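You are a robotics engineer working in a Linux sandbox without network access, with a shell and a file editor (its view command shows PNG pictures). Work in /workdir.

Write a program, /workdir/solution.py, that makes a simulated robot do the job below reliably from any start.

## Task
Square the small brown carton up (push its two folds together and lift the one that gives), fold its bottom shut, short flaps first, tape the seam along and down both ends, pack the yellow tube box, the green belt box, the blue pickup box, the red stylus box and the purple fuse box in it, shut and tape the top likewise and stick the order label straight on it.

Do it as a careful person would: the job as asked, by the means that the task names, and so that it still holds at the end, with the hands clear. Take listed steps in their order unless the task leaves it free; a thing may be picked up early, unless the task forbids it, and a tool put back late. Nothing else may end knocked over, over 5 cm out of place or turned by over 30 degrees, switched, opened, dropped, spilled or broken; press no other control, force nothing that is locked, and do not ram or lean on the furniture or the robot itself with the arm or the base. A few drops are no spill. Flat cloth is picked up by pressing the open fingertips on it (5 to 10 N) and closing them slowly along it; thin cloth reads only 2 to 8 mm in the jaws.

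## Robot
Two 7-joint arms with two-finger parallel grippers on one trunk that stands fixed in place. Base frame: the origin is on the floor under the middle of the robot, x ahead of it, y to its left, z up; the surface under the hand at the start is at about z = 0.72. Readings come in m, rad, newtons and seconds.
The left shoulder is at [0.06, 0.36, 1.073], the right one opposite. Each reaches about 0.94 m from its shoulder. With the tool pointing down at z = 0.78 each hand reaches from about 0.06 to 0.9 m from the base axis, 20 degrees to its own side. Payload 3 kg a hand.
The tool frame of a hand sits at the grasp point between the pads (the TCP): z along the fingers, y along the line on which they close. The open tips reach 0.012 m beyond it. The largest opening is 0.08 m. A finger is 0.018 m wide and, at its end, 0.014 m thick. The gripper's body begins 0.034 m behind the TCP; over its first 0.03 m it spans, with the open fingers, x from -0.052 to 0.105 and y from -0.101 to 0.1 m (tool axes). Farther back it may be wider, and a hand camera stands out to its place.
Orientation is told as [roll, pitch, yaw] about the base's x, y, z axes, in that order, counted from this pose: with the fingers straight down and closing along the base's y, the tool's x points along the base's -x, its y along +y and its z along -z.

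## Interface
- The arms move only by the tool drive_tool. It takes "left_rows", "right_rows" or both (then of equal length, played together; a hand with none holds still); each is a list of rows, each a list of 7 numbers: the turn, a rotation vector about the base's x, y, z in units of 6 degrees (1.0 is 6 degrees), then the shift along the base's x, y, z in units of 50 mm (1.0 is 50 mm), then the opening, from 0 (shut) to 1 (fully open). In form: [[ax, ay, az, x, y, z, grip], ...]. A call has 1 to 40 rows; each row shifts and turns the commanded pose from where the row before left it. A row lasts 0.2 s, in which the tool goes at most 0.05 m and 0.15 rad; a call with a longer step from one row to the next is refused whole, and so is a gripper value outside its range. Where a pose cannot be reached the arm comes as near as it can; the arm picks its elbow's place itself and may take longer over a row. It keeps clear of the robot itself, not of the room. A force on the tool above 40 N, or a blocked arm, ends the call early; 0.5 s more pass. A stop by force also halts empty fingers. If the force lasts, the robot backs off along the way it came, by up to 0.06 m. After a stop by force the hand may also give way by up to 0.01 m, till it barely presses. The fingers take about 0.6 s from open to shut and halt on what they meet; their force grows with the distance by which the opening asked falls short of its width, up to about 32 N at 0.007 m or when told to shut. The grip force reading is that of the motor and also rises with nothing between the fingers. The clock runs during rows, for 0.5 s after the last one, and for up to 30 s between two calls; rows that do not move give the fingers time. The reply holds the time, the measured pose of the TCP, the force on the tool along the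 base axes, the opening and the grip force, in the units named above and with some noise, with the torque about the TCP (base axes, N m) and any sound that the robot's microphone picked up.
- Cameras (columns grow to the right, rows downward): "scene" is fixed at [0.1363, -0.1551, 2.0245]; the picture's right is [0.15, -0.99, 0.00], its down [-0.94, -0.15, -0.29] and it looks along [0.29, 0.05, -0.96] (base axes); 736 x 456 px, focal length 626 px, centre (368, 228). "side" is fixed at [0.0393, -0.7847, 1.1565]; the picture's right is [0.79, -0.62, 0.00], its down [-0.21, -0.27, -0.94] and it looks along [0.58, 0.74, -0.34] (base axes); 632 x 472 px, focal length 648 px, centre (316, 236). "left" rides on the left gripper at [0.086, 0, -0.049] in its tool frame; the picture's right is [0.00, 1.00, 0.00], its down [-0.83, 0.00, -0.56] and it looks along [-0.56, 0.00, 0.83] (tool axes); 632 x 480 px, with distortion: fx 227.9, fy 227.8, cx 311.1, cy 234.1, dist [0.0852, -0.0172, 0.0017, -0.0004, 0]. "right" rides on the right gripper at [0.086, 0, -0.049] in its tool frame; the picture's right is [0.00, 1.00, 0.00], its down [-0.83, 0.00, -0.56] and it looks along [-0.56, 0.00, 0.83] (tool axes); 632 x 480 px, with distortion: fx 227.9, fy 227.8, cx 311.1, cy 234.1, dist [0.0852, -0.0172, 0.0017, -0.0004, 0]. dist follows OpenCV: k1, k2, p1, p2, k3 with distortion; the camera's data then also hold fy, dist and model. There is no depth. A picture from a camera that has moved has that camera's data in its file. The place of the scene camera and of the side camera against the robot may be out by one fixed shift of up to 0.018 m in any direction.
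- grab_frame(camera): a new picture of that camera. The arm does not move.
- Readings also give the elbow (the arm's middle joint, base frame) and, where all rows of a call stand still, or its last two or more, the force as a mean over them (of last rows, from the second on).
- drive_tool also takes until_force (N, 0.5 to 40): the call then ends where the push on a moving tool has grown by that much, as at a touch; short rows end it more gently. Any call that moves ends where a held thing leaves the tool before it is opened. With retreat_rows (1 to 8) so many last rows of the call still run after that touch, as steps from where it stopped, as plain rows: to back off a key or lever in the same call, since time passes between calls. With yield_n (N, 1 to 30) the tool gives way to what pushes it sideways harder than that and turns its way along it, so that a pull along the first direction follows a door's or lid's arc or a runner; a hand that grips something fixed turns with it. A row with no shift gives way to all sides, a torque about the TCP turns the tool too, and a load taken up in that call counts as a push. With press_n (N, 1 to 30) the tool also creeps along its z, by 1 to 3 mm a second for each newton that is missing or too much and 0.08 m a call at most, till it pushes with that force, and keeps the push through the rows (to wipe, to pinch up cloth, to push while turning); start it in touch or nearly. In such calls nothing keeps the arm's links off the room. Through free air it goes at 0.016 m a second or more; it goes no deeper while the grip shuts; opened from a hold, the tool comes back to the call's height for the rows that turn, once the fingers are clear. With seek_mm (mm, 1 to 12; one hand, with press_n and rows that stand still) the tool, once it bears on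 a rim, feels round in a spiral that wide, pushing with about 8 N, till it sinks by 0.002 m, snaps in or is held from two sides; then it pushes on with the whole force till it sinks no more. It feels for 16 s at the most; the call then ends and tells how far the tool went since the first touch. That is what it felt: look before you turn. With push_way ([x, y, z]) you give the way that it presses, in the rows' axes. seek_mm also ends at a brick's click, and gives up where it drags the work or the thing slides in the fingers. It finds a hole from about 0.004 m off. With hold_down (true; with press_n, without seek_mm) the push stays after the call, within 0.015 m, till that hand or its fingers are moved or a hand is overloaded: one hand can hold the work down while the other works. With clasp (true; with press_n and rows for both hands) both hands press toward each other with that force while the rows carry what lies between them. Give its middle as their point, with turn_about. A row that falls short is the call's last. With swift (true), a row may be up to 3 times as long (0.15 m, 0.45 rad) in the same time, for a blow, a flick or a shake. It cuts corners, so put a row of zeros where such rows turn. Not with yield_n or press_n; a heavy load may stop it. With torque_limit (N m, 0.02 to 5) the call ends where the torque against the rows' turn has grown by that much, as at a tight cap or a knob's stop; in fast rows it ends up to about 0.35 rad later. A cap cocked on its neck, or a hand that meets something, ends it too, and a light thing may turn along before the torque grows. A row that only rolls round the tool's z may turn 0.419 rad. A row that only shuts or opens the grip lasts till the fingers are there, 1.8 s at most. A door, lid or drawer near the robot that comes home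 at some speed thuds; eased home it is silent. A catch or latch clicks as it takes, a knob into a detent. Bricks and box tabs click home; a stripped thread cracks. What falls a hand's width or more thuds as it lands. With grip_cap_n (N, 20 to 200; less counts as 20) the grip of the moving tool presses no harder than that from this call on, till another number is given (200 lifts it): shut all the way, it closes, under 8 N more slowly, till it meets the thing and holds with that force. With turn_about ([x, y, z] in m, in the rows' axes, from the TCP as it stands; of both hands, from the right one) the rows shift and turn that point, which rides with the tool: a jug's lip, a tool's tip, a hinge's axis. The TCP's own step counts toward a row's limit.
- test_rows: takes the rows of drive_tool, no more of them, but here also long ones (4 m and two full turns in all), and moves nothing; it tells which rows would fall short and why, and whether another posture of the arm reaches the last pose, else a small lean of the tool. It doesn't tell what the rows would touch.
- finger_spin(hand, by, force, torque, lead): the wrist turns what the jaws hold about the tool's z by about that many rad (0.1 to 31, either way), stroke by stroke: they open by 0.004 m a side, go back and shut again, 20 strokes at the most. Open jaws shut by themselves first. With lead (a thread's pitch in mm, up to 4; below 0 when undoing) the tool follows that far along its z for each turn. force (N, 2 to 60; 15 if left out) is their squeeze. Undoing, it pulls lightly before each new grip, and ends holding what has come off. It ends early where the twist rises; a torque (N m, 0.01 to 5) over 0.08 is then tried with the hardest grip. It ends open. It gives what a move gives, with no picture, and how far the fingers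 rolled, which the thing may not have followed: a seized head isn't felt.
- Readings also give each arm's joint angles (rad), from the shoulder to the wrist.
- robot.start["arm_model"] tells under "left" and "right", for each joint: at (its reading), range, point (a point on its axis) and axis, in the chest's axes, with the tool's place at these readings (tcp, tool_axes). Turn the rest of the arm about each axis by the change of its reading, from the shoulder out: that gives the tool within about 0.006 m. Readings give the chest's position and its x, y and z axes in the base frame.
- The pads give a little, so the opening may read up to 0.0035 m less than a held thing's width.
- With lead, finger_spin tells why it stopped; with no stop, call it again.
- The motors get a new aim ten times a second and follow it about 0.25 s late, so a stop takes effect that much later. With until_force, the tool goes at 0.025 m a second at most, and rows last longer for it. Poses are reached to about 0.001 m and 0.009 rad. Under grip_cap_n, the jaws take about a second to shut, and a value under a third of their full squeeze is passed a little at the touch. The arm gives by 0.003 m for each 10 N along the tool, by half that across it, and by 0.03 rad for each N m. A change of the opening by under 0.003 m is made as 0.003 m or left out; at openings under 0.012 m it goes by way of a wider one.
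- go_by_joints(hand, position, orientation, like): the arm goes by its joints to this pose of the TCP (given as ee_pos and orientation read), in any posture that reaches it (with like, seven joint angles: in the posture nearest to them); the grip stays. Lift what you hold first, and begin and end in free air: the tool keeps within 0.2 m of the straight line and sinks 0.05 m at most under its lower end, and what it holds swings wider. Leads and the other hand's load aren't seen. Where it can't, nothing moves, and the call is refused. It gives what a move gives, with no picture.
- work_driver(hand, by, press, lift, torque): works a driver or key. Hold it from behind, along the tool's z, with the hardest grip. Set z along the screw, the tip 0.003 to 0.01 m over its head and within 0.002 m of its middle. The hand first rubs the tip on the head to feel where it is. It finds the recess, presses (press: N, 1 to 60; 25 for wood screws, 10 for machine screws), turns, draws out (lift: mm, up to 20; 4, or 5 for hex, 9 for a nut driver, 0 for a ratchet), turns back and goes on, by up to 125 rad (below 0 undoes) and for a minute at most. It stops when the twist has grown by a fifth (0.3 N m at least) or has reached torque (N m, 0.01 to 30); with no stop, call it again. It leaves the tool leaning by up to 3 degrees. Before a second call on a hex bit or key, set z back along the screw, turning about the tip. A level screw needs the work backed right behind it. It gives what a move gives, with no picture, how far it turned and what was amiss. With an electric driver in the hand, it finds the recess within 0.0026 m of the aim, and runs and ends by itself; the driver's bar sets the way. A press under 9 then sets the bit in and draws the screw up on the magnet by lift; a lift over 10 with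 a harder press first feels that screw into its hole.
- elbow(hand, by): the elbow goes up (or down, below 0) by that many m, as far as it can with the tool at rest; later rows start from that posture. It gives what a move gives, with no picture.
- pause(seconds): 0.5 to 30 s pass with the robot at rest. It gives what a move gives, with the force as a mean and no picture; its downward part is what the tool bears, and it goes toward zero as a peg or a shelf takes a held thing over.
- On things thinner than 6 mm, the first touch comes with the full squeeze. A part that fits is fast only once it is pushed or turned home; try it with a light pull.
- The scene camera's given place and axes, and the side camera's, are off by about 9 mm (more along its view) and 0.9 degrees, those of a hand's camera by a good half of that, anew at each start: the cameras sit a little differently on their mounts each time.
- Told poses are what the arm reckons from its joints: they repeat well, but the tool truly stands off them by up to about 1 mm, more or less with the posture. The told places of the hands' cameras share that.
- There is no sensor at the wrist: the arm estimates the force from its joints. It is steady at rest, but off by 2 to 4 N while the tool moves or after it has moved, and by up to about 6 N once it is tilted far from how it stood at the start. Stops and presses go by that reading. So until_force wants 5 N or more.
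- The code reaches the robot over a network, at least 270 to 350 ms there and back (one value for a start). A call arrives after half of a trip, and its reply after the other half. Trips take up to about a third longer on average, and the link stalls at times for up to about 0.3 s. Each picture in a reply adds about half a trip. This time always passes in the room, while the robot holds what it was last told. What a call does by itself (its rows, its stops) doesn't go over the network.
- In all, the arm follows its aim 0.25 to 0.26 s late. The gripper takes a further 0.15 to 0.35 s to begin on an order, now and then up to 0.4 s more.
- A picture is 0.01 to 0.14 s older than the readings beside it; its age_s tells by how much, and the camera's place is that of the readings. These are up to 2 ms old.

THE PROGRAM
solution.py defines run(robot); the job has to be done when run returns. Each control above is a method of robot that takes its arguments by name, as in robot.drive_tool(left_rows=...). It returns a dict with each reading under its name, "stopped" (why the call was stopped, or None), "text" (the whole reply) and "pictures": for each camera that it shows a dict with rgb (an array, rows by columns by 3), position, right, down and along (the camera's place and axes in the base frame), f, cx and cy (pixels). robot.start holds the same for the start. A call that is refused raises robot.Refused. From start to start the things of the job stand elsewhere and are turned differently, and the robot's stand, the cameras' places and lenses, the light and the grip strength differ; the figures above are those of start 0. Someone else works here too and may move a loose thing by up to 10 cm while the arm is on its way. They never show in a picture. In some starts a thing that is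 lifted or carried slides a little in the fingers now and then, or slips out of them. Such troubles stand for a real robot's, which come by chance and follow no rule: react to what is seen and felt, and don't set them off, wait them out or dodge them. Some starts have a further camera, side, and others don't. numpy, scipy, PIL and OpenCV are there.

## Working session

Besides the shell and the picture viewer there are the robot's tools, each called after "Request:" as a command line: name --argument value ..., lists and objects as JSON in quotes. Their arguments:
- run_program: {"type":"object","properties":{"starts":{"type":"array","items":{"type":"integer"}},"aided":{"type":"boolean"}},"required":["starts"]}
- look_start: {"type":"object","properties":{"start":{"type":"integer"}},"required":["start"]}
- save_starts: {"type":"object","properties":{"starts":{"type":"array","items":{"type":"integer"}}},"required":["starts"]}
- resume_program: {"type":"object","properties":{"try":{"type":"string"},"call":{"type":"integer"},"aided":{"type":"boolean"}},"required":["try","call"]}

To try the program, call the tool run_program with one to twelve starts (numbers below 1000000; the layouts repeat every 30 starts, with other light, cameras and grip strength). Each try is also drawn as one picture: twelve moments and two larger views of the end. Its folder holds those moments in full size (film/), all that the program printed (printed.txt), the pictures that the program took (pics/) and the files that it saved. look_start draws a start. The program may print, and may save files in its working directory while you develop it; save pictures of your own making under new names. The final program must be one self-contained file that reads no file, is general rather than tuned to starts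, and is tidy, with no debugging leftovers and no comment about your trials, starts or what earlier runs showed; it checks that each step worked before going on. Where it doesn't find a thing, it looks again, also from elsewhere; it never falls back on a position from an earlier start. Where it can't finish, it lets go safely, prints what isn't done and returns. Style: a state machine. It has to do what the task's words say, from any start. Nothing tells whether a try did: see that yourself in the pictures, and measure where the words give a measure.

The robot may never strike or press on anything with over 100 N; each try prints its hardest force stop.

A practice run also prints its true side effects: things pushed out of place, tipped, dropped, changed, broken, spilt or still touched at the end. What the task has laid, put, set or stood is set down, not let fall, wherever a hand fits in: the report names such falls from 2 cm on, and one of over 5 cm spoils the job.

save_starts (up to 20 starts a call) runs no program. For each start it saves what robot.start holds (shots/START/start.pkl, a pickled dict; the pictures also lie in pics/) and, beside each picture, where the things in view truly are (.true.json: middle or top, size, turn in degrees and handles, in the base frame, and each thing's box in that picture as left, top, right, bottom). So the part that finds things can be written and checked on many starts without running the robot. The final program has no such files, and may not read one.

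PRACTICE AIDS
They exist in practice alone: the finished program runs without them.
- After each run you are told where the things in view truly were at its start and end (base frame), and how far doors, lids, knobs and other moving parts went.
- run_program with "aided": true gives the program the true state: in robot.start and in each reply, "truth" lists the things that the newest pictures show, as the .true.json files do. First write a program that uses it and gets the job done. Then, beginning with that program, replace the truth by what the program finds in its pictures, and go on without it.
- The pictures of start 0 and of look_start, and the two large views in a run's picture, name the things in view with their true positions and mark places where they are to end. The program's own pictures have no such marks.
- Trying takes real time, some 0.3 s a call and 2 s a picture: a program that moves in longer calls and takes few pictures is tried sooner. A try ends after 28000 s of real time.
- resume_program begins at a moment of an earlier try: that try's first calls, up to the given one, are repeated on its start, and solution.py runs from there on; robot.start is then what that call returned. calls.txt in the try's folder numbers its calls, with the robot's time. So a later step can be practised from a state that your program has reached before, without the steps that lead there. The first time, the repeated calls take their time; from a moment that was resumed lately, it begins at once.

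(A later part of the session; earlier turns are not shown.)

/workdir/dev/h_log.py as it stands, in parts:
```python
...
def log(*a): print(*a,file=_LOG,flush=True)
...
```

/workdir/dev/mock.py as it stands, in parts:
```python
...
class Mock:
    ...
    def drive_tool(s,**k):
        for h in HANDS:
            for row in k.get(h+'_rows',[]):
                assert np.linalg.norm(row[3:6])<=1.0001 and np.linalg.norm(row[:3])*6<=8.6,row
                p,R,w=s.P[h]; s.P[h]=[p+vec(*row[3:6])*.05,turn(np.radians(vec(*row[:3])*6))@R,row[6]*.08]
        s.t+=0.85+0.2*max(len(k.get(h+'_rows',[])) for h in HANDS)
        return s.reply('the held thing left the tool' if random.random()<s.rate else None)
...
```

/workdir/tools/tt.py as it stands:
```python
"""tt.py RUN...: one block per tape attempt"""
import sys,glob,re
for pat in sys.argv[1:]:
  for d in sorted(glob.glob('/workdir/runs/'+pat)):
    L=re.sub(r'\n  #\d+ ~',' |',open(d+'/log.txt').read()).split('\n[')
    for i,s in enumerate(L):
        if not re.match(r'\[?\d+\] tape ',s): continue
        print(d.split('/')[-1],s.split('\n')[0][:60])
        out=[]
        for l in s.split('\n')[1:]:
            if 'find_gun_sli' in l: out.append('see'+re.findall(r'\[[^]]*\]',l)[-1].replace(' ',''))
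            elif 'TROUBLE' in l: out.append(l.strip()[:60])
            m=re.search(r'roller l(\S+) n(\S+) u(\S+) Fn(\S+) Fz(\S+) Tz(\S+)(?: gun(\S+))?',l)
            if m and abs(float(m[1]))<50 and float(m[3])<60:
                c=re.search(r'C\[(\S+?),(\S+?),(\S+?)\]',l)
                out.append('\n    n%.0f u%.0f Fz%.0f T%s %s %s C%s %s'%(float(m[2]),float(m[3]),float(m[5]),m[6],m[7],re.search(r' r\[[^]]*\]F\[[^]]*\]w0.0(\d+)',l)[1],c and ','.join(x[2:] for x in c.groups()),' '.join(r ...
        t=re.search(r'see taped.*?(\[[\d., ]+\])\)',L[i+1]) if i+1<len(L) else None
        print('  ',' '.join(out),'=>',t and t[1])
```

```bash
cd /workdir && grep -n "snap" runs/066_start*/log.txt | cut -c1-200; grep -n "" runs/066_start13/log.txt | sed -n '/tape t=186/,+45p' | cut -c1-210 | tail -32; python tools/tt.py '064_start23' '064_start11' '064_start2' '064_start14'| cut -c1-120
```

```text
runs/066_start1/log.txt:132:  #75 t250 drive r[0.4395,0.0369,1.1586]F[-3,0,2]w0.0218  heard: snap C[0.588,-0.035,0.842]y-4t90 bbf90 bw93 fbf90 lbf90 lw87 rbf90 rw87
runs/066_start1/log.txt:187:  #104 t342 drive r[0.4404,0.0229,1.1606]F[-3,1,0]w0.0218  heard: snap C[0.591,-0.038,0.841]y-4t90 bbf90 bw93 fbf90 lbf90 lw87 rbf90 rw87
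runs/066_start13/log.txt:136:  #80 t239 drive r[0.3954,-0.054,1.1589]F[0,0,-9]w0.0218  heard: snap C[0.558,-0.084,0.841]y10t90 bbf90 btf1 bw93 fbf90 lbf90 lw87 rbf90
121:  #72 ~ re[-0.4,-0.7,2.0][0.3,0.1,0.2] roller l0.3 n-49.4 u12.1 Fn0.7 Fz0.9 Tz0.21 gun[27,-17,15]
122:  #73 t222 drive l[0.5395,0.0387,0.9013]F[-2,0,14]w0.08 r[0.5294,-0.0334,1.0691]F[-1,-2,3]w0.0218  heard: rip C[0.556,-0.085,0.841]y9t90 bbf90 btf1 bw93 fbf90 lbf90 lw87 rbf90
123:  #73 ~ le[0.2,0.1,6.0][-0.1,-0.1,-0.0] re[-0.4,-0.7,1.6][0.3,0.1,0.2] roller l0.3 n40.9 u11.8 Fn1.3 Fz3.2 Tz0.46 gun[28,-18,14]
124:  #74 t227 drive r[0.2997,-0.0678,0.9976]F[-2,0,-7]w0.0218  heard: rip C[0.556,-0.085,0.841]y9t90 bbf90 btf1 bw93 fbf90 lbf90 lw87 rbf90
125:  #74 ~ re[-0.2,-1.7,-1.1][-0.2,0.3,0.3] roller l-1.4 n123.2 u-2.8 Fn2.0 Fz-6.8 Tz0.27 gun[28,-17,15]
126:  #75 t230 drive r[0.3133,-0.0623,0.9497]F[-5,0,-8]w0.0226  heard: rip C[0.556,-0.085,0.841]y10t90 bbf90 btf1 bw93 fbf90 lbf90 lw87 rbf90
127:  #75 ~ re[-1.3,-1.1,-2.0][-0.1,0.6,0.2] roller l-0.4 n109.2 u-51.3 Fn4.8 Fz-7.7 Tz0.78 gun[30,-16,14]
128:  #76 t233 drive r[0.3618,-0.0572,0.9806]F[-3,-2,-7]w0.0226  C[0.557,-0.085,0.841]y10t90 bbf90 btf1 bw93 fbf90 lbf90 lw87 rbf90
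129:  #76 ~ re[-1.0,-1.0,-1.4][-0.1,-0.0,0.0] roller l-1.0 n120.2 u-63.5 Fn3.1 Fz-6.6 Tz0.46 gun[29,-16,15]
130:  #77 t234 drive r[0.3626,-0.0565,0.9809]F[-10,-3,-2]w0.0226  C[0.557,-0.085,0.841]y10t90 bbf90 btf1 bw93 fbf90 lbf90 lw87 rbf90
131:  #77 ~ re[-3.2,-0.8,-1.1][-0.0,0.4,0.1] roller l-0.1 n120.4 u-63.6 Fn10.0 Fz-2.3 Tz0.69 gun[30,-17,15]
132:  #78 t235 drive r[0.3643,-0.0557,0.9821]F[-12,-4,1]w0.0226  C[0.557,-0.084,0.841]y10t90 bbf90 btf1 bw93 fbf90 lbf90 lw87 rbf90
133:  #78 ~ re[-4.4,-0.5,0.1][0.0,0.5,0.2] roller l0.8 n118.8 u-62.5 Fn12.9 Fz0.8 Tz0.85 gun[29,-16,14]
134:  #79 t236 drive r[0.3671,-0.0547,0.9827]F[-16,-4,5]w0.0234  C[0.557,-0.084,0.841]y10t90 bbf90 btf1 bw93 fbf90 lbf90 lw87 rbf90
135:  #79 ~ re[-4.6,0.1,0.7][0.3,0.5,0.4] roller l2.4 n115.7 u-61.7 Fn16.2 Fz5.3 Tz0.70 gun[30,-14,14]
136:  #80 t239 drive r[0.3954,-0.054,1.1589]F[0,0,-9]w0.0218  heard: snap C[0.558,-0.084,0.841]y10t90 bbf90 btf1 bw93 fbf90 lbf90 lw87 rbf90
137:  #80 ~ re[-0.9,-0.2,-1.6][0.1,-0.6,0.2] roller l-0.0 n159.2 u100.4 Fn0.4 Fz-9.0 Tz0.25 gun[30,-18,14]
138:  #81 t241 drive l[0.5347,0.069,0.9618]F[1,1,-1]w0.08 r[0.6175,-0.2416,1.1046]F[-2,-2,-7]w0.0218  C[0.557,-0.084,0.841]y10t90 bbf90 btf1 bw93 fbf90 lbf90 lw87 rbf90
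139:  #81 ~ le[0.1,0.8,0.5][0.2,-0.3,0.1] re[-1.1,-0.0,-1.9][0.2,-0.1,0.3] roller l-219.7 n0.7 u49.4 Fn1.7 Fz-6.7 Tz0.21 gun[30,-18,14]
140:  #82 t243 drive l[0.5172,0.1834,1.089]F[1,0,-1]w0.08  C[0.557,-0.084,0.841]y10t90 bbf90 btf1 bw93 fbf90 lbf90 lw87 rbf90
141:  #82 ~ le[0.7,0.7,1.0][0.1,-0.2,-0.1]
142:  #83 t252 drive r[0.6372,-0.419,0.893]F[-2,-1,0]w0.0441  C[0.557,-0.084,0.841]y10t90 bbf90 bw93 fbf90 lbf90 lw87 rbf90
143:  #84 t254 drive r[0.6376,-0.4198,0.9722]F[0,0,0]w0.0441  C[0.557,-0.084,0.841]y10t90 bbf90 bw93 fbf90 lbf90 lw87 rbf90
144:  #84 ~ re[-0.9,-0.1,-1.8][-0.1,-0.1,0.0]
145:  #85 t258 go_by r[0.5981,-0.3801,1.0541]F[0,0,-1]w0.0441  C[0.557,-0.084,0.841]y10t90 bbf90 bw93 fbf90 lbf90 lw87 rbf90
146:[11] inspect_tape t=258 inverted 0.548 -0.015 y99.0 s2 [90 89 90 90]
147:  #86 t260 drive l[0.6623,0.0814,1.0241]F[0,0,1]w0.08 r[0.4327,-0.1109,1.0241]F[-1,0,1]w0.08  C[0.557,-0.084,0.841]y10t90 bbf90 bw93 fbf90 lbf90 ltf0 lw87 rbf90 rtf0
148:  #86 ~ le[-0.4,-0.1,-0.4][0.2,0.1,-0.0] re[-0.1,0.3,-0.4][-0.5,-0.0,0.1]
149:  see find_carton s0.70 [0.7] 1s ('inverted', 'inverted', [0.2, -0.6], [-0.5, 1.7], [89, 88, 87, 84], [90, 90, 90, 90])
150:  #89 t265 drive l[0.5254,0.1341,1.0874]F[1,0,0]w0.08 r[0.572,-0.1627,1.0883]F[-1,1,0]w0.08  C[0.557,-0.084,0.841]y10t90 bbf90 btf1 bw93 fbf90 lbf90 lw87 rbf90 rw87
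151:  #89 ~ le[1.1,0.8,-0.6][-0.1,-0.1,0.4] re[0.8,0.3,0.3][0.1,0.2,0.2]
152:  see taped s0.00 [] 0s (np.True_, [9.5, 13.7, 37.9, 43.3, 42.4, 24.5])
064_start23 8] tape t=124 inverted 0.430 -0.016 y121.2 s2 [90 88 89 90]
   
    n-135 u42 Fz-5 T-0.06 [27,-17,14] 219 C465,.077,841  
    n-107 u-32 Fz-7 T-0.85 [26,-19,15] 224 C464,.078,842 rip  
    n-49 u12 Fz-1 T0.07 [27,-17,16] 219 C465,.077,841 rip, rip  
    n40 u12 Fz3 T0.02 [28,-18,15] 219 C464,.077,841 rip  
    n124 u-12 Fz-5 T0.21 [28,-17,15] 219 C465,.077,841 rip  
    n111 u-60 Fz-3 T0.69 [29,-16,15] 224 C465,.077,841 rip  
    n118 u-63 Fz-5 T0.12 [29,-17,16] 224 C465,.077,841  => [9.8, 44.1, 41.8, 37.2, 29.0, 29.1]
064_start23 28] tape t=537 upright 0.400 -0.021 y122.5 s-3 [90 90 89 91]
   
    n-135 u41 Fz-4 T-0.05 [27,-17,15] 219 C441,.077,775  
    n-109 u-32 Fz-7 T-0.91 [27,-19,16] 222 C441,.077,775 rip, rip, snap, rip  
    n-50 u12 Fz-2 T-0.00 [27,-18,15] 219 C441,.077,775 rip, rip, rip  
    n40 u12 Fz3 T0.07 [27,-17,15] 219 C441,.077,775 rip  
    n123 u-12 Fz-5 T0.08 [28,-17,15] 219 C441,.077,775 rip  
    n108 u-59 Fz-4 T0.71 [29,-16,15] 226 C441,.077,775 rip, snap, rip  
    n116 u-62 Fz-5 T0.11 [29,-16,15] 226 C441,.077,775  => [17.8, 42.2, 40.5, 35.7, 28.4, 26.9]
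064_start11 8] tape t=118 inverted 0.457 -0.015 y115.0 s2 [90 89 89 89]
   
    n-135 u41 Fz-2 T0.17 [26,-17,14] 22 C485,.08,841  
    n-110 u-33 Fz-5 T-0.99 [26,-17,16] 22 C484,.081,842 rip  
    n-50 u12 Fz4 T0.23 [27,-17,16] 22 C485,.081,841 rip, rip  
    n41 u12 Fz6 T0.19 [26,-18,16] 22 C484,.081,841 rip  
    n122 u-13 Fz-1 T0.38 [27,-17,15] 22 C484,.081,841 rip  
    n112 u-60 Fz-2 T1.27 [28,-17,16] 22 C485,.081,841 rip  
    n118 u-63 Fz-5 T0.27 [27,-17,15] 22 C485,.08,841  => [8.5, 45.2, 43.8, 39.4, 34.9, 33.9]
064_start11 28] tape t=540 upright 0.450 -0.018 y121.0 s-3 [90 90 89 90]
   
    n-136 u41 Fz-3 T-0.04 [27,-17,15] 22 C489,.076,775  
    n-110 u-33 Fz-2 T-1.15 [27,-18,15] 22 C489,.076,775 rip, rip, snap, rip  
    n-50 u13 Fz5 T0.24 [27,-17,14] 22 C489,.076,775 rip, rip  
    n40 u13 Fz8 T0.32 [27,-17,14] 22 C489,.077,775 rip  
    n123 u-12 Fz-2 T0.39 [27,-17,15] 22 C489,.077,775 rip  
    n110 u-60 Fz-3 T1.07 [28,-16,14] 225 C489,.076,775 rip, rip, snap, rip  
    n117 u-63 Fz-2 T0.39 [27,-16,15] 225 C489,.076,775  => [23.7, 46.2, 42.6, 38.0, 29.4, 30.5]
064_start2 10] tape t=147 inverted 0.605 -0.023 y90.0 s2 [90 88 90 90]
   
    n-134 u42 Fz-8 T0.41 [26,-18,15] 218 C603,.093,841  
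    n-135 u41 Fz-8 T0.36 [26,-17,15] 218 C603,.093,841  
    n-108 u-32 Fz-7 T-0.41 [26,-19,15] 224 C602,.093,842 rip  
    n-49 u11 Fz-0 T0.49 [27,-18,15] 218 C603,.093,841 rip, rip  
    n41 u11 Fz2 T0.49 [27,-18,16] 218 C603,.093,841 rip  
    n123 u-12 Fz-6 T0.54 [28,-18,16] 218 C603,.093,841 rip  
    n109 u-59 Fz-6 T1.12 [29,-16,16] 224 C604,.093,841 rip  
    n117 u-63 Fz-8 T0.51 [29,-16,16] 224 C604,.093,841  => [8.9, 43.4, 45.2, 41.9, 41.9, 20.8]
064_start2 27] tape t=491 upright 0.609 -0.031 y89.3 s-4 [89 90 90 91]
   
    n-135 u42 Fz-6 T0.35 [26,-17,15] 218 C613,.1,775  
    n-134 u41 Fz-6 T0.44 [26,-18,14] 218 C613,.1,775  
    n-108 u-33 Fz-9 T-0.63 [25,-19,15] 224 C613,.1,775 rip, rip, snap, rip  
    n-48 u11 Fz-4 T0.37 [27,-18,15] 218 C612,.101,775 rip, rip  
    n41 u11 Fz-2 T0.38 [27,-18,15] 218 C612,.1,775 rip  
    n124 u-12 Fz-5 T0.53 [28,-19,14] 218 C612,.1,775 rip  
    n110 u-58 Fz-6 T0.81 [29,-17,15] 224 C613,.1,775 rip, snap, rip  
    n118 u-63 Fz-5 T0.53 [28,-17,14] 224 C613,.1,775  => [11.0, 38.8, 42.5, 42.3, 41.6, 27.5]
064_start14 14] tape t=203 inverted 0.461 -0.063 y118.9 s2 [90 89 90 90]
   
    n-136 u43 Fz-7 T-0.02 [28,-17,16] 22 C494,.126,841  
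    n-109 u-33 Fz-8 T-1.07 [28,-18,15] 224 C493,.127,842 rip  
    n-50 u13 Fz-1 T0.04 [28,-17,16] 22 C494,.126,841 rip, rip  
    n40 u13 Fz5 T0.18 [29,-17,16] 22 C493,.126,841 rip  
    n124 u-11 Fz-7 T0.13 [28,-17,16] 22 C493,.126,841 rip  
    n110 u-58 Fz-7 T0.76 [29,-17,15] 22 C499,.126,841 rip, rip  
    n117 u-62 Fz-7 T0.15 [28,-17,15] 22 C499,.126,841  => [8.9, 45.5, 43.7, 40.5, 33.4, 36.6]
064_start14 33] tape t=555 upright 0.454 -0.066 y121.7 s-3 [90 90 89 90]
   
    n-137 u41 Fz-6 T-0.08 [35,-17,14] 22 C495,.124,775  
    n-135 u42 Fz-7 T-0.01 [28,-18,14] 22 C495,.124,775  
    n-108 u-33 Fz-7 T-0.82 [27,-19,15] 224 C495,.124,775 rip, rip, snap, rip  
    n-50 u14 Fz4 T-0.14 [29,-18,14] 22 C495,.124,775 rip, rip, rip  
    n38 u14 Fz6 T0.00 [29,-17,14] 22 C495,.124,775 rip  
    n124 u-12 Fz-7 T0.11 [28,-17,14] 22 C494,.124,775 rip  
    n111 u-60 Fz-6 T0.97 [29,-17,15] 22 C495,.124,775 rip, rip, snap, rip  
    n117 u-62 Fz-8 T0.25 [28,-16,14] 22 C495,.124,775  => [17.8, 45.8, 43.6, 38.9, 30.9, 27.8]
```

```bash
cd /workdir && cat dev/body.py dev/kin.py dev/near2.py | cut -c1-220
```

```text
from kin import *
import itertools
def boxpts(c,h,R=np.eye(3),n=0.012):
    g=[np.linspace(-a,a,max(2,int(2*a/n)+1)) for a in h]; P=np.array(list(itertools.product(*g)))
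    e=(np.abs(np.abs(P)-h)<1e-9).sum(1); return P[e>=1]@R.T+c, e[e>=1]
def cyl(c,a,r,L,n=0.012):
    a=unit(a); u=unit(np.cross(a,[0.3,0.5,0.8])); v=np.cross(a,u)
    return np.array([c+a*s+r*(u*math.cos(t)+v*math.sin(t)) for s in np.linspace(-L/2,L/2,max(2,int(L/n)+1)) for t in np.linspace(0,6.283,int(6.283*r/n)+1)])
CR=np.column_stack([-CAM_D,Y,CAM_A]); 
PARTS={'body':(V(0,0,-0.05),V(0.021,0.101,0.016),np.eye(3)),'body2':(V(0,0,-0.084),V(0.029,0.102,0.018),np.eye(3)),'grip':(V(0,0,-0.122),V(0.04,0.088,0.017),np.eye(3)),'block':(V(-0.041,0,-0.062),V(0.011,0.02,0.024),np.e
 'cam':(CAM_P-CAM_A*0.013,V(0.012,0.014,0.012),CR),'stalk':(V(0.06,0,-0.085),V(0.04,0.005,0.005),rot(Y,-38))}
HAND={k:boxpts(*v) for k,v in PARTS.items()}
def parts(h,p,R,g,q=None,edges=False):
    o={k:(P[e>=2] if edges else P)@R.T+p for k,(P,e) in HAND.items()}
    o['fing']=np.vstack([boxpts(V(0,s*(0.04*g+0.007),-0.011),V(0.009,0.007,0.023))[0] for s in(1,-1)])@R.T+p
    o['l7']=cyl(V(0,0,-0.128),Z,0.044,0.055,0.02 if edges else 0.012)@R.T+p
    o['l6']=cyl(V(0,0,-0.21),Z,0.046,0.11,0.03 if edges else 0.012)@R.T+p
    if q is not None:
        _,_,P,A=ARM[h].fk(q); c=P[5]+A[5]*np.dot(p-P[5],A[5])
        o['j6']=cyl(c,A[5],0.055,0.12,0.03 if edges else 0.015)
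        o['l5']=cyl(c-A[4]*0.17*np.sign(np.dot(A[4],c-P[3])),A[4],0.06,0.34,0.03)
    return o
def sdbox(P,c,h,R=np.eye(3)):
    d=np.abs((P-c)@R)-h; return np.linalg.norm(np.maximum(d,0),axis=1)+np.minimum(d.max(1),0)

def world(B):
    B=V(B[0],B[1],0); I=np.eye(3)
    return {'board':(B+V(0,0,0.72),V(0.165,0.39,0.01),I),'table':(B+V(0.2,0,0.70),V(0.41,0.6,0.02),I),
      'feeder':(B+V(0.101,-0.208,0.7675),V(0.059,0.06,0.0375),I),'label':(B+V(0.063,-0.208,0.805),V(0.045,0.03,0.001),I),
      'boxesL':(B+V(0,0.33,0.75),V(0.17,0.085,0.02),I),'boxesB':(B+V(0.16,0.1,0.75),V(0.06,0.24,0.02),I),
      'gun':(B+V(0,-0.335,0.759),V(0.154,0.063,0.029),I),
      'leaflet':(B+V(0.273,0,0.852),V(0.003,0.21,0.16),rot(Y,35))}
def clear(h,p,R,g,obs,q=None,skip=()):
    o=[]
    for k,P in parts(h,p,R,g,q).items():
        for n,b in obs.items():
            if (k,n) not in skip: o.append((sdbox(P,*b).min(),k,n))
    return sorted(o)
def fmt(o,n=2): return ' '.join('%s/%s %.0f'%(k,m,d*1000) for d,k,m in o[:n])
import pickle, sys
sys.path.insert(0,'/workdir/dev')
from lib import *
AM=pickle.load(open('/workdir/shots/0/start.pkl','rb'))['arm_model']
CH=V(0,0,1.0731)
def rodr(a,t):
    K=np.array([[0,-a[2],a[1]],[a[2],0,-a[0]],[-a[1],a[0],0]]); return np.eye(3)+math.sin(t)*K+(1-math.cos(t))*K@K
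class Arm:
    def __init__(s,h):
        m=AM[h]; s.h=h; s.at=np.array(m['at']); s.P=np.array(m['point'])+CH; s.A=np.array([unit(a) for a in m['axis']])
        s.tcp=np.array(m['tcp'])+CH; s.R=Rot.from_matrix(np.array(m['tool_axes']).T).as_matrix(); s.rng=np.array(m['range'])
    def fk(s,q):
        R=np.eye(3); t=np.zeros(3); P=[];A=[]
        for i in range(7):
            P.append(R@s.P[i]+t); A.append(R@s.A[i])
            Ri=rodr(s.A[i],q[i]-s.at[i]); t=t+R@(s.P[i]-Ri@s.P[i]); R=R@Ri
        return R@s.tcp+t,R@s.R,np.array(P),np.array(A)
    def ik(s,p,R,q,it=60,k=0.06):
        q=np.array(q,float); mid=s.rng.mean(1); half=(s.rng[:,1]-s.rng[:,0])/2
        for n in range(it):
            pc,Rc,P,A=s.fk(q); e=np.r_[p-pc,0.3*rotvec(R@Rc.T)]
            J=np.vstack([np.cross(A,pc-P).T,0.3*A.T])
            Ji=J.T@np.linalg.inv(J@J.T+4e-4*np.eye(6))
            u=(q-mid)/half; g=-(u**7)*4-0.1*u
            N=np.linalg.svd(J)[2][-1]
            dq=Ji@e+N*np.clip((N@g)*k,-0.03,0.03)*(n<it-4)
            dq*=min(1,0.15/(np.abs(dq).max()+1e-9))
            q=np.clip(q+dq,s.rng[:,0],s.rng[:,1])
        pc,Rc,P,A=s.fk(q)
        return q,np.linalg.norm(p-pc)+0.3*np.linalg.norm(rotvec(R@Rc.T))
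    def margin(s,q): 
        m=np.minimum(q-s.rng[:,0],s.rng[:,1]-q); return m.min(),int(m.argmin())+1
    def path(s,W,q=None,it=14):
        q=s.at.copy() if q is None else q; out=[]
        p0,R0_,_,_=s.fk(q)
        for p,R in W:
            a=rotvec(R@R0_.T); n=max(1,math.ceil(max(np.linalg.norm(p-p0)/0.06,np.linalg.norm(a)/0.3))); worst=0; wm=(9,0)
            for k in range(1,n+1):
                q,e=s.ik(p0+(p-p0)*k/n,Rot.from_rotvec(a*k/n).as_matrix()@R0_,q,it); worst=max(worst,e); wm=min(wm,s.margin(q))
            out.append((q,worst,wm)); p0,R0_=p,R
        return out
ARM={h:Arm(h) for h in ('left','right')}
def rep(h,W,q=None):
    o=ARM[h].path(W,q)
    for (p,R),(q,e,m) in zip(W,o):
        print(h[0],np.round(p,3),'z',np.round(R[:,2],2),'x',np.round(R[:,0],2),'err %.3f marg %.2f j%d'%(e,*m),'q',np.round(q,2))
    return o[-1][0]
import sys; sys.path.insert(0,'/workdir/dev')
import body, numpy as np, prog as P, itertools
from kin import ARM, rotvec
A=ARM['right']; print(A.rng.T) if __name__=='__main__' else 0
def best_margin(p,R,q):
    """largest joint margin along the self-motion near q (limits ignored while solving)"""
    def solve(q):
        for _ in range(30):
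            pc,Rc,Pp,Ax=A.fk(q); e=np.r_[p-pc,0.3*rotvec(R@Rc.T)]; J=np.vstack([np.cross(Ax,pc-Pp).T,0.3*Ax.T])
            if np.abs(e).max()<2e-5: break
            d=J.T@np.linalg.solve(J@J.T+1e-4*np.eye(6),e); q=q+d*min(1,0.3/np.abs(d).max())
        return q,np.linalg.svd(J)[2][-1]
    q,N=solve(np.array(q,float)); best=(A.margin(q),q)
    for sg in (1,-1):
        qq,NN=q,N*sg
        for _ in range(14):
            qq,N2=solve(qq+NN*0.12); NN=N2*np.sign(N2@NN); m=A.margin(qq)
            if m[0]>best[0][0]: best=(m,qq)
            elif m[0]<best[0][0]-0.05: break
    return best
def test(B,x,y,yaw,posture,fs=100,fu=-0.068,ns=30):
    c=P.Carton(posture,x,y,yaw,-3 if posture=='upright' else 3); W={k:v for k,v in body.world(B).items() if k in('leaflet','feeder')}
    f=P.gun_pose(c,0,-0.124,fu,fs); cl=body.clear('right',f.p,f.R,0.27,W)[0]
    ms=[best_margin(p.p,p.R,[0.2,0.1,0,2.9,1.2,1.6,-3.6]) for p in (P.gun_pose(c,0,0.123,-0.012,ns),P.gun_pose(c,0,0.1065,-0.057,ns))]
    return cl,min(m[0] for m in ms),ms[1][1]
if __name__=='__main__':
    for a in (((.46,-.1),.397,.023,117,'upright'),((.46,-.05),.434,.029,122,'inverted'),((.56,-.055),.506,.016,105,'upright'),((.61,-.15),.552,-.066,98,'upright')):
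        cl,m,q=test(*a); print(a,'%.0f %s'%(cl[0]*1000,cl[1]),np.round(m,2),np.round(q,1))
    B=(.46,-.1)
    for x,y,yaw in itertools.product((.40,.415,.43),(-.07,-.02,.03),(108,116,124,132)):
        cl,m,q=test(B,x,y,yaw,'upright',96,-0.06); _,m2,_=test(B,x,y,yaw,'upright',96,-0.06,36); print(x,y,yaw,'%.0f %s'%(cl[0]*1000,cl[1]),'%.2f j%d'%m,'%.2f'%m2[0],end=' | ' if yaw<132 else '\n')
```

```bash
cd /workdir && python - <<'EOF'
import re,glob
for d in sorted(glob.glob('runs/0[3-6]*')):
    try: L=re.sub(r'\n  #\d+ ~',' |',open(d+'/log.txt').read()).split('\n')
    except Exception: continue
    out=[];prev=None
    for l in L:
        m=re.search(r'roller l(\S+) n(\S+) u(\S+) Fn(\S+) Fz(\S+) Tz(\S+)',l)
        if m and 'snap' in l and float(m[2])>0: out.append('(%s)->n%s u%s F%s %s'%(prev,m[2],m[3],m[4],','.join(re.findall(r'heard: ([a-z, ]*)',l)).replace(' ','')))
        if m: prev='n%s u%s F%s'%(m[2],m[3],m[4])
    if out: print(d[5:],' | '.join(out))
EOF
grep -n "snap" runs/0[2-5]*/printed.txt | cut -c1-220 | head -30
```

```text
060_start26 (n116.5 u-61.8 F-1.6)->n159.7 u101.9 F-0.1 snap
060_start4 (n117.9 u-60.3 F-0.3)->n160.6 u106.2 F-2.4 snap
060_start42 (n116.9 u-62.1 F0.7)->n159.0 u101.4 F1.8 snap
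061_start1 (n117.5 u-61.8 F5.4)->n160.2 u100.6 F2.3 snap
061_start17 (n117.5 u-62.8 F4.4)->n158.8 u100.6 F0.3 snap | (n122.8 u-11.3 F-0.8)->n109.2 u-57.2 F5.5 rip,snap,rip | (n115.6 u-61.2 F0.7)->n157.2 u101.8 F-0.1 snap
061_start23 (n117.3 u-60.9 F1.9)->n158.6 u102.2 F0.5 snap
061_start3 (n118.4 u-62.3 F3.9)->n159.1 u102.0 F-0.1 snap
061_start4 (n122.2 u-62.4 F12.1)->n157.2 u100.9 F-1.4 snap | (n121.6 u-10.3 F-1.5)->n107.3 u-57.2 F2.2 rip,rip,snap,rip | (n117.4 u-60.9 F1.2)->n156.7 u100.9 F-1.3 snap
061_start6 (n117.9 u-62.4 F1.2)->n157.9 u100.7 F-1.0 snap
064_start1 (n118.5 u-62.9 F3.4)->n161.2 u101.5 F3.5 snap | (n119.4 u-62.5 F10.8)->n157.0 u100.3 F3.1 snap | (n116.8 u-63.4 F4.8)->n159.4 u100.7 F4.1 snap | (n117.2 u-62.3 F2.9)->n159.1 u102.3 F3.7 snap
064_start11 (n118.4 u-62.6 F1.1)->n160.5 u101.4 F0.3 snap | (n122.9 u-11.6 F-1.2)->n110.5 u-59.7 F3.8 rip,rip,snap,rip | (n116.9 u-62.6 F2.0)->n159.2 u101.2 F-1.1 snap
064_start13 (n117.9 u-63.2 F2.2)->n159.1 u100.8 F1.3 snap | (n122.6 u-10.9 F0.9)->n108.4 u-57.3 F4.9 rip,snap,rip | (n116.2 u-62.0 F2.1)->n159.7 u101.6 F1.8 snap
064_start14 (n117.0 u-61.5 F1.9)->n159.5 u102.9 F0.3 snap | (n123.9 u-11.9 F-0.2)->n111.3 u-59.5 F6.6 rip,rip,snap,rip | (n117.3 u-62.5 F1.4)->n159.4 u101.5 F1.0 snap
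064_start2 (n117.3 u-63.2 F-2.1)->n159.4 u101.1 F-3.5 snap | (n123.7 u-12.4 F-3.3)->n110.2 u-58.5 F0.7 rip,snap,rip | (n117.7 u-62.8 F0.2)->n160.4 u101.6 F-2.0 snap
064_start23 (n118.5 u-62.7 F0.9)->n160.7 u102.2 F0.2 snap | (n123.2 u-11.9 F-1.6)->n108.5 u-59.3 F3.9 rip,snap,rip | (n116.2 u-62.5 F0.7)->n158.1 u101.3 F-0.0 snap
064_start3 (n117.4 u-62.0 F2.3)->n159.3 u101.8 F0.9 snap | (n-49.5 u11.2 F-0.4)->n40.0 u11.2 F-0.1 snap,rip,rip | (n123.5 u-11.2 F1.9)->n109.8 u-58.3 F7.4 rip,snap,rip | (n109.8 u-58.3 F7.4)->n120.2 u-61.9 F6.0 snap | (n123.9 u-9.6 F-0.4)->n109.7 u-56.6 F4.5 rip,rip,snap,rip | (n109.7 u-56.6 F4.5)->n118.1 u-62.2 F1.9 snap
064_start6 (n116.9 u-61.9 F-0.5)->n158.5 u101.6 F-0.7 snap | (n-48.1 u11.0 F-3.1)->n41.2 u10.3 F-2.1 snap,rip | (n124.3 u-11.0 F-2.0)->n109.9 u-58.2 F1.8 rip,snap,rip | (n118.0 u-62.0 F-0.7)->n160.9 u101.0 F-1.3 snap | (n-49.8 u10.7 F-3.1)->n40.6 u10.7 F-2.8 snap,rip | (n123.7 u-10.4 F-2.2)->n109.5 u-57.7 F2.1 rip,snap,rip | (n118.5 u-62.5 F0.3)->n159.7 u101.1 F-0.8 snap
064_start9 (n119.1 u-62.7 F6.8)->n157.8 u101.2 F2.1 snap | (n119.0 u-61.8 F6.2)->n158.8 u101.8 F2.9 snap | (n122.6 u-11.2 F0.9)->n108.3 u-57.9 F4.9 rip,rip,snap,rip | (n118.5 u-61.7 F5.2)->n158.1 u102.3 F1.0 snap
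065_start1 (n118.0 u-63.1 F3.7)->n160.0 u102.3 F4.3 snap | (n118.7 u-64.0 F3.6)->n158.6 u101.6 F3.9 snap | (n117.1 u-63.2 F4.5)->n158.8 u101.1 F3.0 snap | (n120.3 u-64.2 F9.2)->n159.7 u100.4 F3.3 snap
065_start6 (n116.5 u-62.4 F0.4)->n158.5 u101.8 F-0.8 snap | (n117.4 u-63.0 F2.6)->n157.6 u101.0 F-0.9 snap | (n116.7 u-63.8 F-0.3)->n157.5 u100.6 F-1.7 snap | (n119.3 u-63.7 F5.6)->n156.0 u100.5 F-0.8 snap
066_start1 (n116.1 u-61.0 F15.4)->n158.6 u101.4 F3.2 snap | (n116.8 u-59.0 F22.2)->n157.9 u101.6 F3.3 snap
066_start13 (n115.7 u-61.7 F16.2)->n159.2 u100.4 F0.4 snap
runs/033_start0/printed.txt:42:[24] right right rows=4 real=16.0 t=171.0 stop=None ['heard: snap']
runs/034_start0/printed.txt:45:[18] (np.float64(0.11568803373454374), -0.064, 50) right rows=4 real=16.8 t=174.3 stop=None ['heard: snap']
runs/036_start0/printed.txt:36:[15] [ 0.16  0.1  80.  ] right rows=10 real=19.2 t=171.2 stop=None ['heard: snap']
runs/047_start0/printed.txt:62:[20] both [-5.0e-02  9.0e-03  8.5e+01] right rows=22 real=49.2 t=426.6 stop=None ['heard: snap, rip, rip']
runs/047_start0/printed.txt:77:[25] both [ 0.1105 -0.066  30.    ] right rows=11 real=28.2 t=446.1 stop=None ['heard: rip, snap, rip']
runs/047_start0/printed.txt:83:[27] both [ 0.16  0.1  80.  ] right rows=10 real=27.7 t=451.6 stop=None ['heard: snap']
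```

```bash
cd /workdir && cat > solution.py <<'EOF'
def run(robot):
    r = robot.drive_tool(left_rows=[[0]*7]*8, right_rows=[[0]*7]*8)
    print(r["left_grasp_force"], r["right_grasp_force"])
EOF
grep -c . runs/064_start1/calls.txt; sed -n 30,40p runs/064_start1/calls.txt | cut -c1-200
```

```text
363
30 101.5 s drive_tool
31 103.6 s drive_tool
32 111.0 s drive_tool
33 114.5 s drive_tool
34 114.8 s grab_frame
35 118.8 s drive_tool
36 119.1 s grab_frame
37 124.6 s drive_tool
38 125.0 s grab_frame
39 131.6 s drive_tool
40 134.1 s drive_tool
```

Request:
run_program --starts '[1,6,11,13]' --aided true

```text
start 1: the program ran to its end; ended at 3 s after 1 calls; force stops 0; side effects: none; picture: runs/067_start1/film.png
truly, at the start (base frame, m): small brown carton middle [0.635, 0.118, 0.732], turned -90.0 degrees; yellow tube box middle [0.857, 0.286, 0.742], turned 63.0 degrees; small brown carton inside top [0.598, 0.117, 0.801], turned -90.0 degrees; green belt box middle [0.705, 0.305, 0.741], turned -90.0 degrees; blue pickup box middle [0.538, 0.398, 0.745], turned 97.0 degrees; red stylus box middle [0.62, 0.27, 0.743], turned -90.0 degrees; purple fuse box middle [0.562, 0.3, 0.741], turned -116.0 degrees; order label middle [0.723, -0.208, 0.805], turned -90.0 degrees; small brown carton back bottom flap middle [0.557, -0.017, 0.74], turned to 0.0 degrees (shut 90.0, open 0.0); small brown carton right bottom flap middle [0.561, -0.05, 0.734], turned to -0.0 degrees (shut 90.0, open 0.0); small brown carton back wall middle [0.635, -0.017, 0.74], turned to 178.0 degrees (shut 90.0, open 0.0); small brown carton front bottom flap middle [0.557, 0.118, 0.732], turned to 0.0 degrees (shut 90.0, open 0.0); small brown carton left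 bottom flap middle [0.561, 0.15, 0.738], turned to 0.0 degrees (shut 90.0, open 0.0); packing job board middle [0.66, 0.0, 0.725], turned -90.0 degrees; small brown carton back top flap middle [0.713, -0.017, 0.74], turned to 0.0 degrees (shut 90.0, open 0.0); small brown carton left wall middle [0.635, 0.15, 0.738], turned to 2.0 degrees (shut 90.0, open 0.0)
truly, at the end (base frame, m): small brown carton middle [0.635, 0.118, 0.732], turned -90.0 degrees; yellow tube box middle [0.857, 0.286, 0.742], turned 63.0 degrees; small brown carton inside top [0.598, 0.117, 0.801], turned -90.0 degrees; green belt box middle [0.705, 0.305, 0.741], turned -90.0 degrees; blue pickup box middle [0.538, 0.398, 0.745], turned 97.0 degrees; red stylus box middle [0.62, 0.27, 0.743], turned -90.0 degrees; purple fuse box middle [0.562, 0.3, 0.741], turned -116.0 degrees; order label middle [0.723, -0.208, 0.805], turned -90.0 degrees; small brown carton back bottom flap middle [0.557, -0.017, 0.74], turned to 0.0 degrees (shut 90.0, open 0.0); small brown carton right bottom flap middle [0.561, -0.05, 0.734], turned to -0.0 degrees (shut 90.0, open 0.0); small brown carton back wall middle [0.635, -0.017, 0.74], turned to 178.0 degrees (shut 90.0, open 0.0); small brown carton front bottom flap middle [0.557, 0.118, 0.732], turned to 0.0 degrees (shut 90.0, open 0.0); small brown carton left bottom flap middle [0.561, 0.15, 0.738], turned to 0.0 degrees (shut 90.0, open 0.0); packing job board middle [0.66, 0.0, 0.725], turned -90.0 degrees; small brown carton back top flap middle [0.713, -0.017, 0.74], turned to 0.0 degrees (shut 90.0, open 0.0); small brown carton left wall middle [0.635, 0.15, 0.738], turned to 2.0 degrees (shut 90.0, open 0.0)
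truly, parts that move: small brown carton back bottom flap turns from 90 (shut) to 0 (open) degrees: 0 at the start, 0 to 0 on the way, 0 at the end; small brown carton right bottom flap turns from 90 (shut) to 0 (open) degrees: -0 at the start, -0 to -0 on the way, -0 at the end; small brown carton back wall turns from 90 (shut) to 0 (open) degrees: 178 at the start, 178 to 178 on the way, 178 at the end; small brown carton front bottom flap turns from 90 (shut) to 0 (open) degrees: 0 at the start, 0 to 0 on the way, 0 at the end; small brown carton left bottom flap turns from 90 (shut) to 0 (open) degrees: 0 at the start, 0 to 0 on the way, 0 at the end; small brown carton back top flap turns from 90 (shut) to 0 (open) degrees: 0 at the start, 0 to 0 on the way, 0 at the end; small brown carton left wall turns from 90 (shut) to 0 (open) degrees: 2 at the start, 2 to 2 on the way, 2 at the end
16.8 16.7

start 6: the program ran to its end; ended at 3 s after 1 calls; force stops 0; side effects: none; picture: runs/067_start6/film.png
truly, at the start (base frame, m): small brown carton middle [0.635, -0.082, 0.732], turned -90.0 degrees; yellow tube box middle [0.854, 0.085, 0.742], turned 112.0 degrees; small brown carton inside top [0.598, -0.083, 0.801], turned -90.0 degrees; green belt box middle [0.705, 0.105, 0.741], turned -90.0 degrees; blue pickup box middle [0.819, 0.2, 0.745], turned 20.0 degrees; red stylus box middle [0.62, 0.07, 0.743], turned -90.0 degrees; purple fuse box middle [0.554, 0.093, 0.741], turned 40.0 degrees; order label middle [0.723, -0.408, 0.805], turned -90.0 degrees; small brown carton back wall middle [0.635, -0.217, 0.74], turned to 178.0 degrees (shut 90.0, open 0.0); small brown carton back bottom flap middle [0.557, -0.217,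 0.74], turned to 0.0 degrees (shut 90.0, open 0.0); small brown carton right bottom flap middle [0.561, -0.25, 0.734], turned to -0.0 degrees (shut 90.0, open 0.0); small brown carton back top flap middle [0.713, -0.217, 0.74], turned to 0.0 degrees (shut 90.0, open 0.0); packing job board middle [0.66, -0.2, 0.725], turned -90.0 degrees; small brown carton front bottom flap middle [0.557, -0.082, 0.732], turned to 0.0 degrees (shut 90.0, open 0.0); small brown carton left wall middle [0.635, -0.05, 0.738], turned to 2.0 degrees (shut 90.0, open 0.0); small brown carton front top flap middle [0.713, -0.082, 0.732], turned to 0.0 degrees (shut 90.0, open 0.0)
truly, at the end (base frame, m): small brown carton middle [0.635, -0.082, 0.732], turned -90.0 degrees; yellow tube box middle [0.854, 0.085, 0.742], turned 112.0 degrees; small brown carton inside top [0.598, -0.083, 0.801], turned -90.0 degrees; green belt box middle [0.705, 0.105, 0.741], turned -90.0 degrees; blue pickup box middle [0.819, 0.2, 0.745], turned 20.0 degrees; red stylus box middle [0.62, 0.07, 0.743], turned -90.0 degrees; purple fuse box middle [0.554, 0.093, 0.741], turned 40.0 degrees; order label middle [0.723, -0.408, 0.805], turned -90.0 degrees; small brown carton back wall middle [0.635, -0.217, 0.74], turned to 178.0 degrees (shut 90.0, open 0.0); small brown carton back bottom flap middle [0.557, -0.217, 0.74], turned to 0.0 degrees (shut 90.0, open 0.0); small brown carton right bottom flap middle [0.561, -0.25, 0.734], turned to -0.0 degrees (shut 90.0, open 0.0); small brown carton back top flap middle [0.713, -0.217, 0.74], turned to 0.0 degrees (shut 90.0, open 0.0); packing job board middle [0.66, -0.2, 0.725], turned -90.0 degrees; small brown carton front bottom flap middle [0.557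, -0.082, 0.732], turned to 0.0 degrees (shut 90.0, open 0.0); small brown carton left wall middle [0.635, -0.05, 0.738], turned to 2.0 degrees (shut 90.0, open 0.0); small brown carton front top flap middle [0.713, -0.082, 0.732], turned to 0.0 degrees (shut 90.0, open 0.0)
truly, parts that move: small brown carton back wall turns from 90 (shut) to 0 (open) degrees: 178 at the start, 178 to 178 on the way, 178 at the end; small brown carton back bottom flap turns from 90 (shut) to 0 (open) degrees: 0 at the start, 0 to 0 on the way, 0 at the end; small brown carton right bottom flap turns from 90 (shut) to 0 (open) degrees: -0 at the start, -0 to -0 on the way, -0 at the end; small brown carton back top flap turns from 90 (shut) to 0 (open) degrees: 0 at the start, 0 to 0 on the way, 0 at the end; small brown carton front bottom flap turns from 90 (shut) to 0 (open) degrees: 0 at the start, 0 to 0 on the way, 0 at the end; small brown carton left wall turns from 90 (shut) to 0 (open) degrees: 2 at the start, 2 to 2 on the way, 2 at the end; small brown carton front top flap turns from 90 (shut) to 0 (open) degrees: 0 at the start, 0 to 0 on the way, 0 at the end
19.4 19.4

start 11: the program ran to its end; ended at 3 s after 1 calls; force stops 0; side effects: none; picture: runs/067_start11/film.png
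truly, at the start (base frame, m): small brown carton middle [0.485, 0.018, 0.732], turned -90.0 degrees; yellow tube box middle [0.717, 0.206, 0.742], turned 170.0 degrees; small brown carton inside top [0.448, 0.017, 0.801], turned -90.0 degrees; green belt box middle [0.555, 0.205, 0.741], turned -90.0 degrees; blue pickup box middle [0.501, 0.305, 0.743], turned -91.0 degrees; red stylus box middle [0.47, 0.17, 0.743], turned -90.0 degrees; purple fuse box middle [0.382, 0.168, 0.741], turned 24.0 degrees; order label middle [0.573, -0.308, 0.805], turned -90.0 degrees; small brown carton back top flap middle [0.563, -0.117, 0.74], turned to 0.0 degrees (shut 90.0, open 0.0); small brown carton back wall middle [0.485, -0.117, 0.74], turned to 178.0 degrees (shut 90.0, open 0.0); packing job board middle [0.51, -0.1, 0.725], turned -90.0 degrees; small brown carton front top flap middle [0.563, 0.018, 0.732], turned to 0.0 degrees (shut 90.0, open 0.0); small brown carton back bottom flap middle [0.407, -0.117, 0.74], turned to 0.0 degrees (shut 90.0, open 0.0); small brown carton left top flap middle [0.559, 0.05, 0.738], turned to 0.0 degrees (shut 90.0, open 0.0); carton leaflet middle [0.783, -0.1, 0.853], turned -90.0 degrees; small brown carton left wall middle [0.485, 0.05, 0.738], turned to 2.0 degrees (shut 90.0, open 0.0)
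truly, at the end (base frame, m): small brown carton middle [0.485, 0.018, 0.732], turned -90.0 degrees; yellow tube box middle [0.717, 0.206, 0.742], turned 170.0 degrees; small brown carton inside top [0.448, 0.017, 0.801], turned -90.0 degrees; green belt box middle [0.555, 0.205, 0.741], turned -90.0 degrees; blue pickup box middle [0.501, 0.305, 0.743], turned -91.0 degrees; red stylus box middle [0.47, 0.17, 0.743], turned -90.0 degrees; purple fuse box middle [0.382, 0.168, 0.741], turned 24.0 degrees; order label middle [0.573, -0.308, 0.805], turned -90.0 degrees; small brown carton back top flap middle [0.563, -0.117, 0.74], turned to 0.0 degrees (shut 90.0, open 0.0); small brown carton back wall middle [0.485, -0.117, 0.74], turned to 178.0 degrees (shut 90.0, open 0.0); packing job board middle [0.51, -0.1, 0.725], turned -90.0 degrees; small brown carton front top flap middle [0.563, 0.018, 0.732], turned to 0.0 degrees (shut 90.0, open 0.0); small brown carton back bottom flap middle [0.407, -0.117, 0.74], turned to 0.0 degrees (shut 90.0, open 0.0); small brown carton left top flap middle [0.559, 0.05, 0.738], turned to 0.0 degrees (shut 90.0, open 0.0); carton leaflet middle [0.783, -0.1, 0.853], turned -90.0 degrees; small brown carton left wall middle [0.485, 0.05, 0.738], turned to 2.0 degrees (shut 90.0, open 0.0)
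truly, parts that move: small brown carton back top flap turns from 90 (shut) to 0 (open) degrees: 0 at the start, 0 to 0 on the way, 0 at the end; small brown carton back wall turns from 90 (shut) to 0 (open) degrees: 178 at the start, 178 to 178 on the way, 178 at the end; small brown carton front top flap turns from 90 (shut) to 0 (open) degrees: 0 at the start, 0 to 0 on the way, 0 at the end; small brown carton back bottom flap turns from 90 (shut) to 0 (open) degrees: 0 at the start, 0 to 0 on the way, 0 at the end; small brown carton left top flap turns from 90 (shut) to 0 (open) degrees: 0 at the start, 0 to 0 on the way, 0 at the end; small brown carton left wall turns from 90 (shut) to 0 (open) degrees: 2 at the start, 2 to 2 on the way, 2 at the end
31.5 31.4

start 13: the program ran to its end; ended at 3 s after 1 calls; force stops 0; side effects: none; picture: runs/067_start13/film.png
truly, at the start (base frame, m): small brown carton middle [0.585, 0.018, 0.732], turned -90.0 degrees; yellow tube box middle [0.735, 0.205, 0.747], turned -90.0 degrees; small brown carton inside top [0.548, 0.017, 0.801], turned -90.0 degrees; green belt box middle [0.655, 0.205, 0.741], turned -90.0 degrees; blue pickup box middle [0.433, 0.165, 0.745], turned 136.0 degrees; red stylus box middle [0.815, 0.149, 0.733], turned -68.0 degrees; purple fuse box middle [0.512, 0.171, 0.741], turned -99.0 degrees; order label middle [0.673, -0.308, 0.805], turned -90.0 degrees; label feeder middle [0.711, -0.308, 0.767], turned -90.0 degrees; small brown carton back top flap middle [0.663, -0.117, 0.74], turned to 0.0 degrees (shut 90.0, open 0.0); small brown carton back wall middle [0.585, -0.117, 0.74], turned to 178.0 degrees (shut 90.0, open 0.0); packing job board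 middle [0.61, -0.1, 0.725], turned -90.0 degrees; small brown carton right bottom flap middle [0.511, -0.15, 0.734], turned to -0.0 degrees (shut 90.0, open 0.0); small brown carton back bottom flap middle [0.507, -0.117, 0.74], turned to 0.0 degrees (shut 90.0, open 0.0); carton leaflet middle [0.883, -0.1, 0.853], turned -90.0 degrees; red tape gun middle [0.611, -0.435, 0.759], turned 180.0 degrees
truly, at the end (base frame, m): small brown carton middle [0.585, 0.018, 0.732], turned -90.0 degrees; yellow tube box middle [0.735, 0.205, 0.747], turned -90.0 degrees; small brown carton inside top [0.548, 0.017, 0.801], turned -90.0 degrees; green belt box middle [0.655, 0.205, 0.741], turned -90.0 degrees; blue pickup box middle [0.433, 0.165, 0.745], turned 136.0 degrees; red stylus box middle [0.815, 0.149, 0.733], turned -68.0 degrees; purple fuse box middle [0.512, 0.171, 0.741], turned -99.0 degrees; order label middle [0.673, -0.308, 0.805], turned -90.0 degrees; label feeder middle [0.711, -0.308, 0.767], turned -90.0 degrees; small brown carton back top flap middle [0.663, -0.117, 0.74], turned to 0.0 degrees (shut 90.0, open 0.0); small brown carton back wall middle [0.585, -0.117, 0.74], turned to 178.0 degrees (shut 90.0, open 0.0); packing job board middle [0.61, -0.1, 0.725], turned -90.0 degrees; small brown carton right bottom flap middle [0.511, -0.15, 0.734], turned to -0.0 degrees (shut 90.0, open 0.0); small brown carton back bottom flap middle [0.507, -0.117, 0.74], turned to 0.0 degrees (shut 90.0, open 0.0); carton leaflet middle [0.883, -0.1, 0.853], turned -90.0 degrees; red tape gun middle [0.611, -0.435, 0.759], turned 180.0 degrees
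truly, parts that move: small brown carton back top flap turns from 90 (shut) to 0 (open) degrees: 0 at the start, 0 to 0 on the way, 0 at the end; small brown carton back wall turns from 90 (shut) to 0 (open) degrees: 178 at the start, 178 to 178 on the way, 178 at the end; small brown carton right bottom flap turns from 90 (shut) to 0 (open) degrees: -0 at the start, -0 to -0 on the way, -0 at the end; small brown carton back bottom flap turns from 90 (shut) to 0 (open) degrees: 0 at the start, 0 to 0 on the way, 0 at the end
21.0 19.8
```

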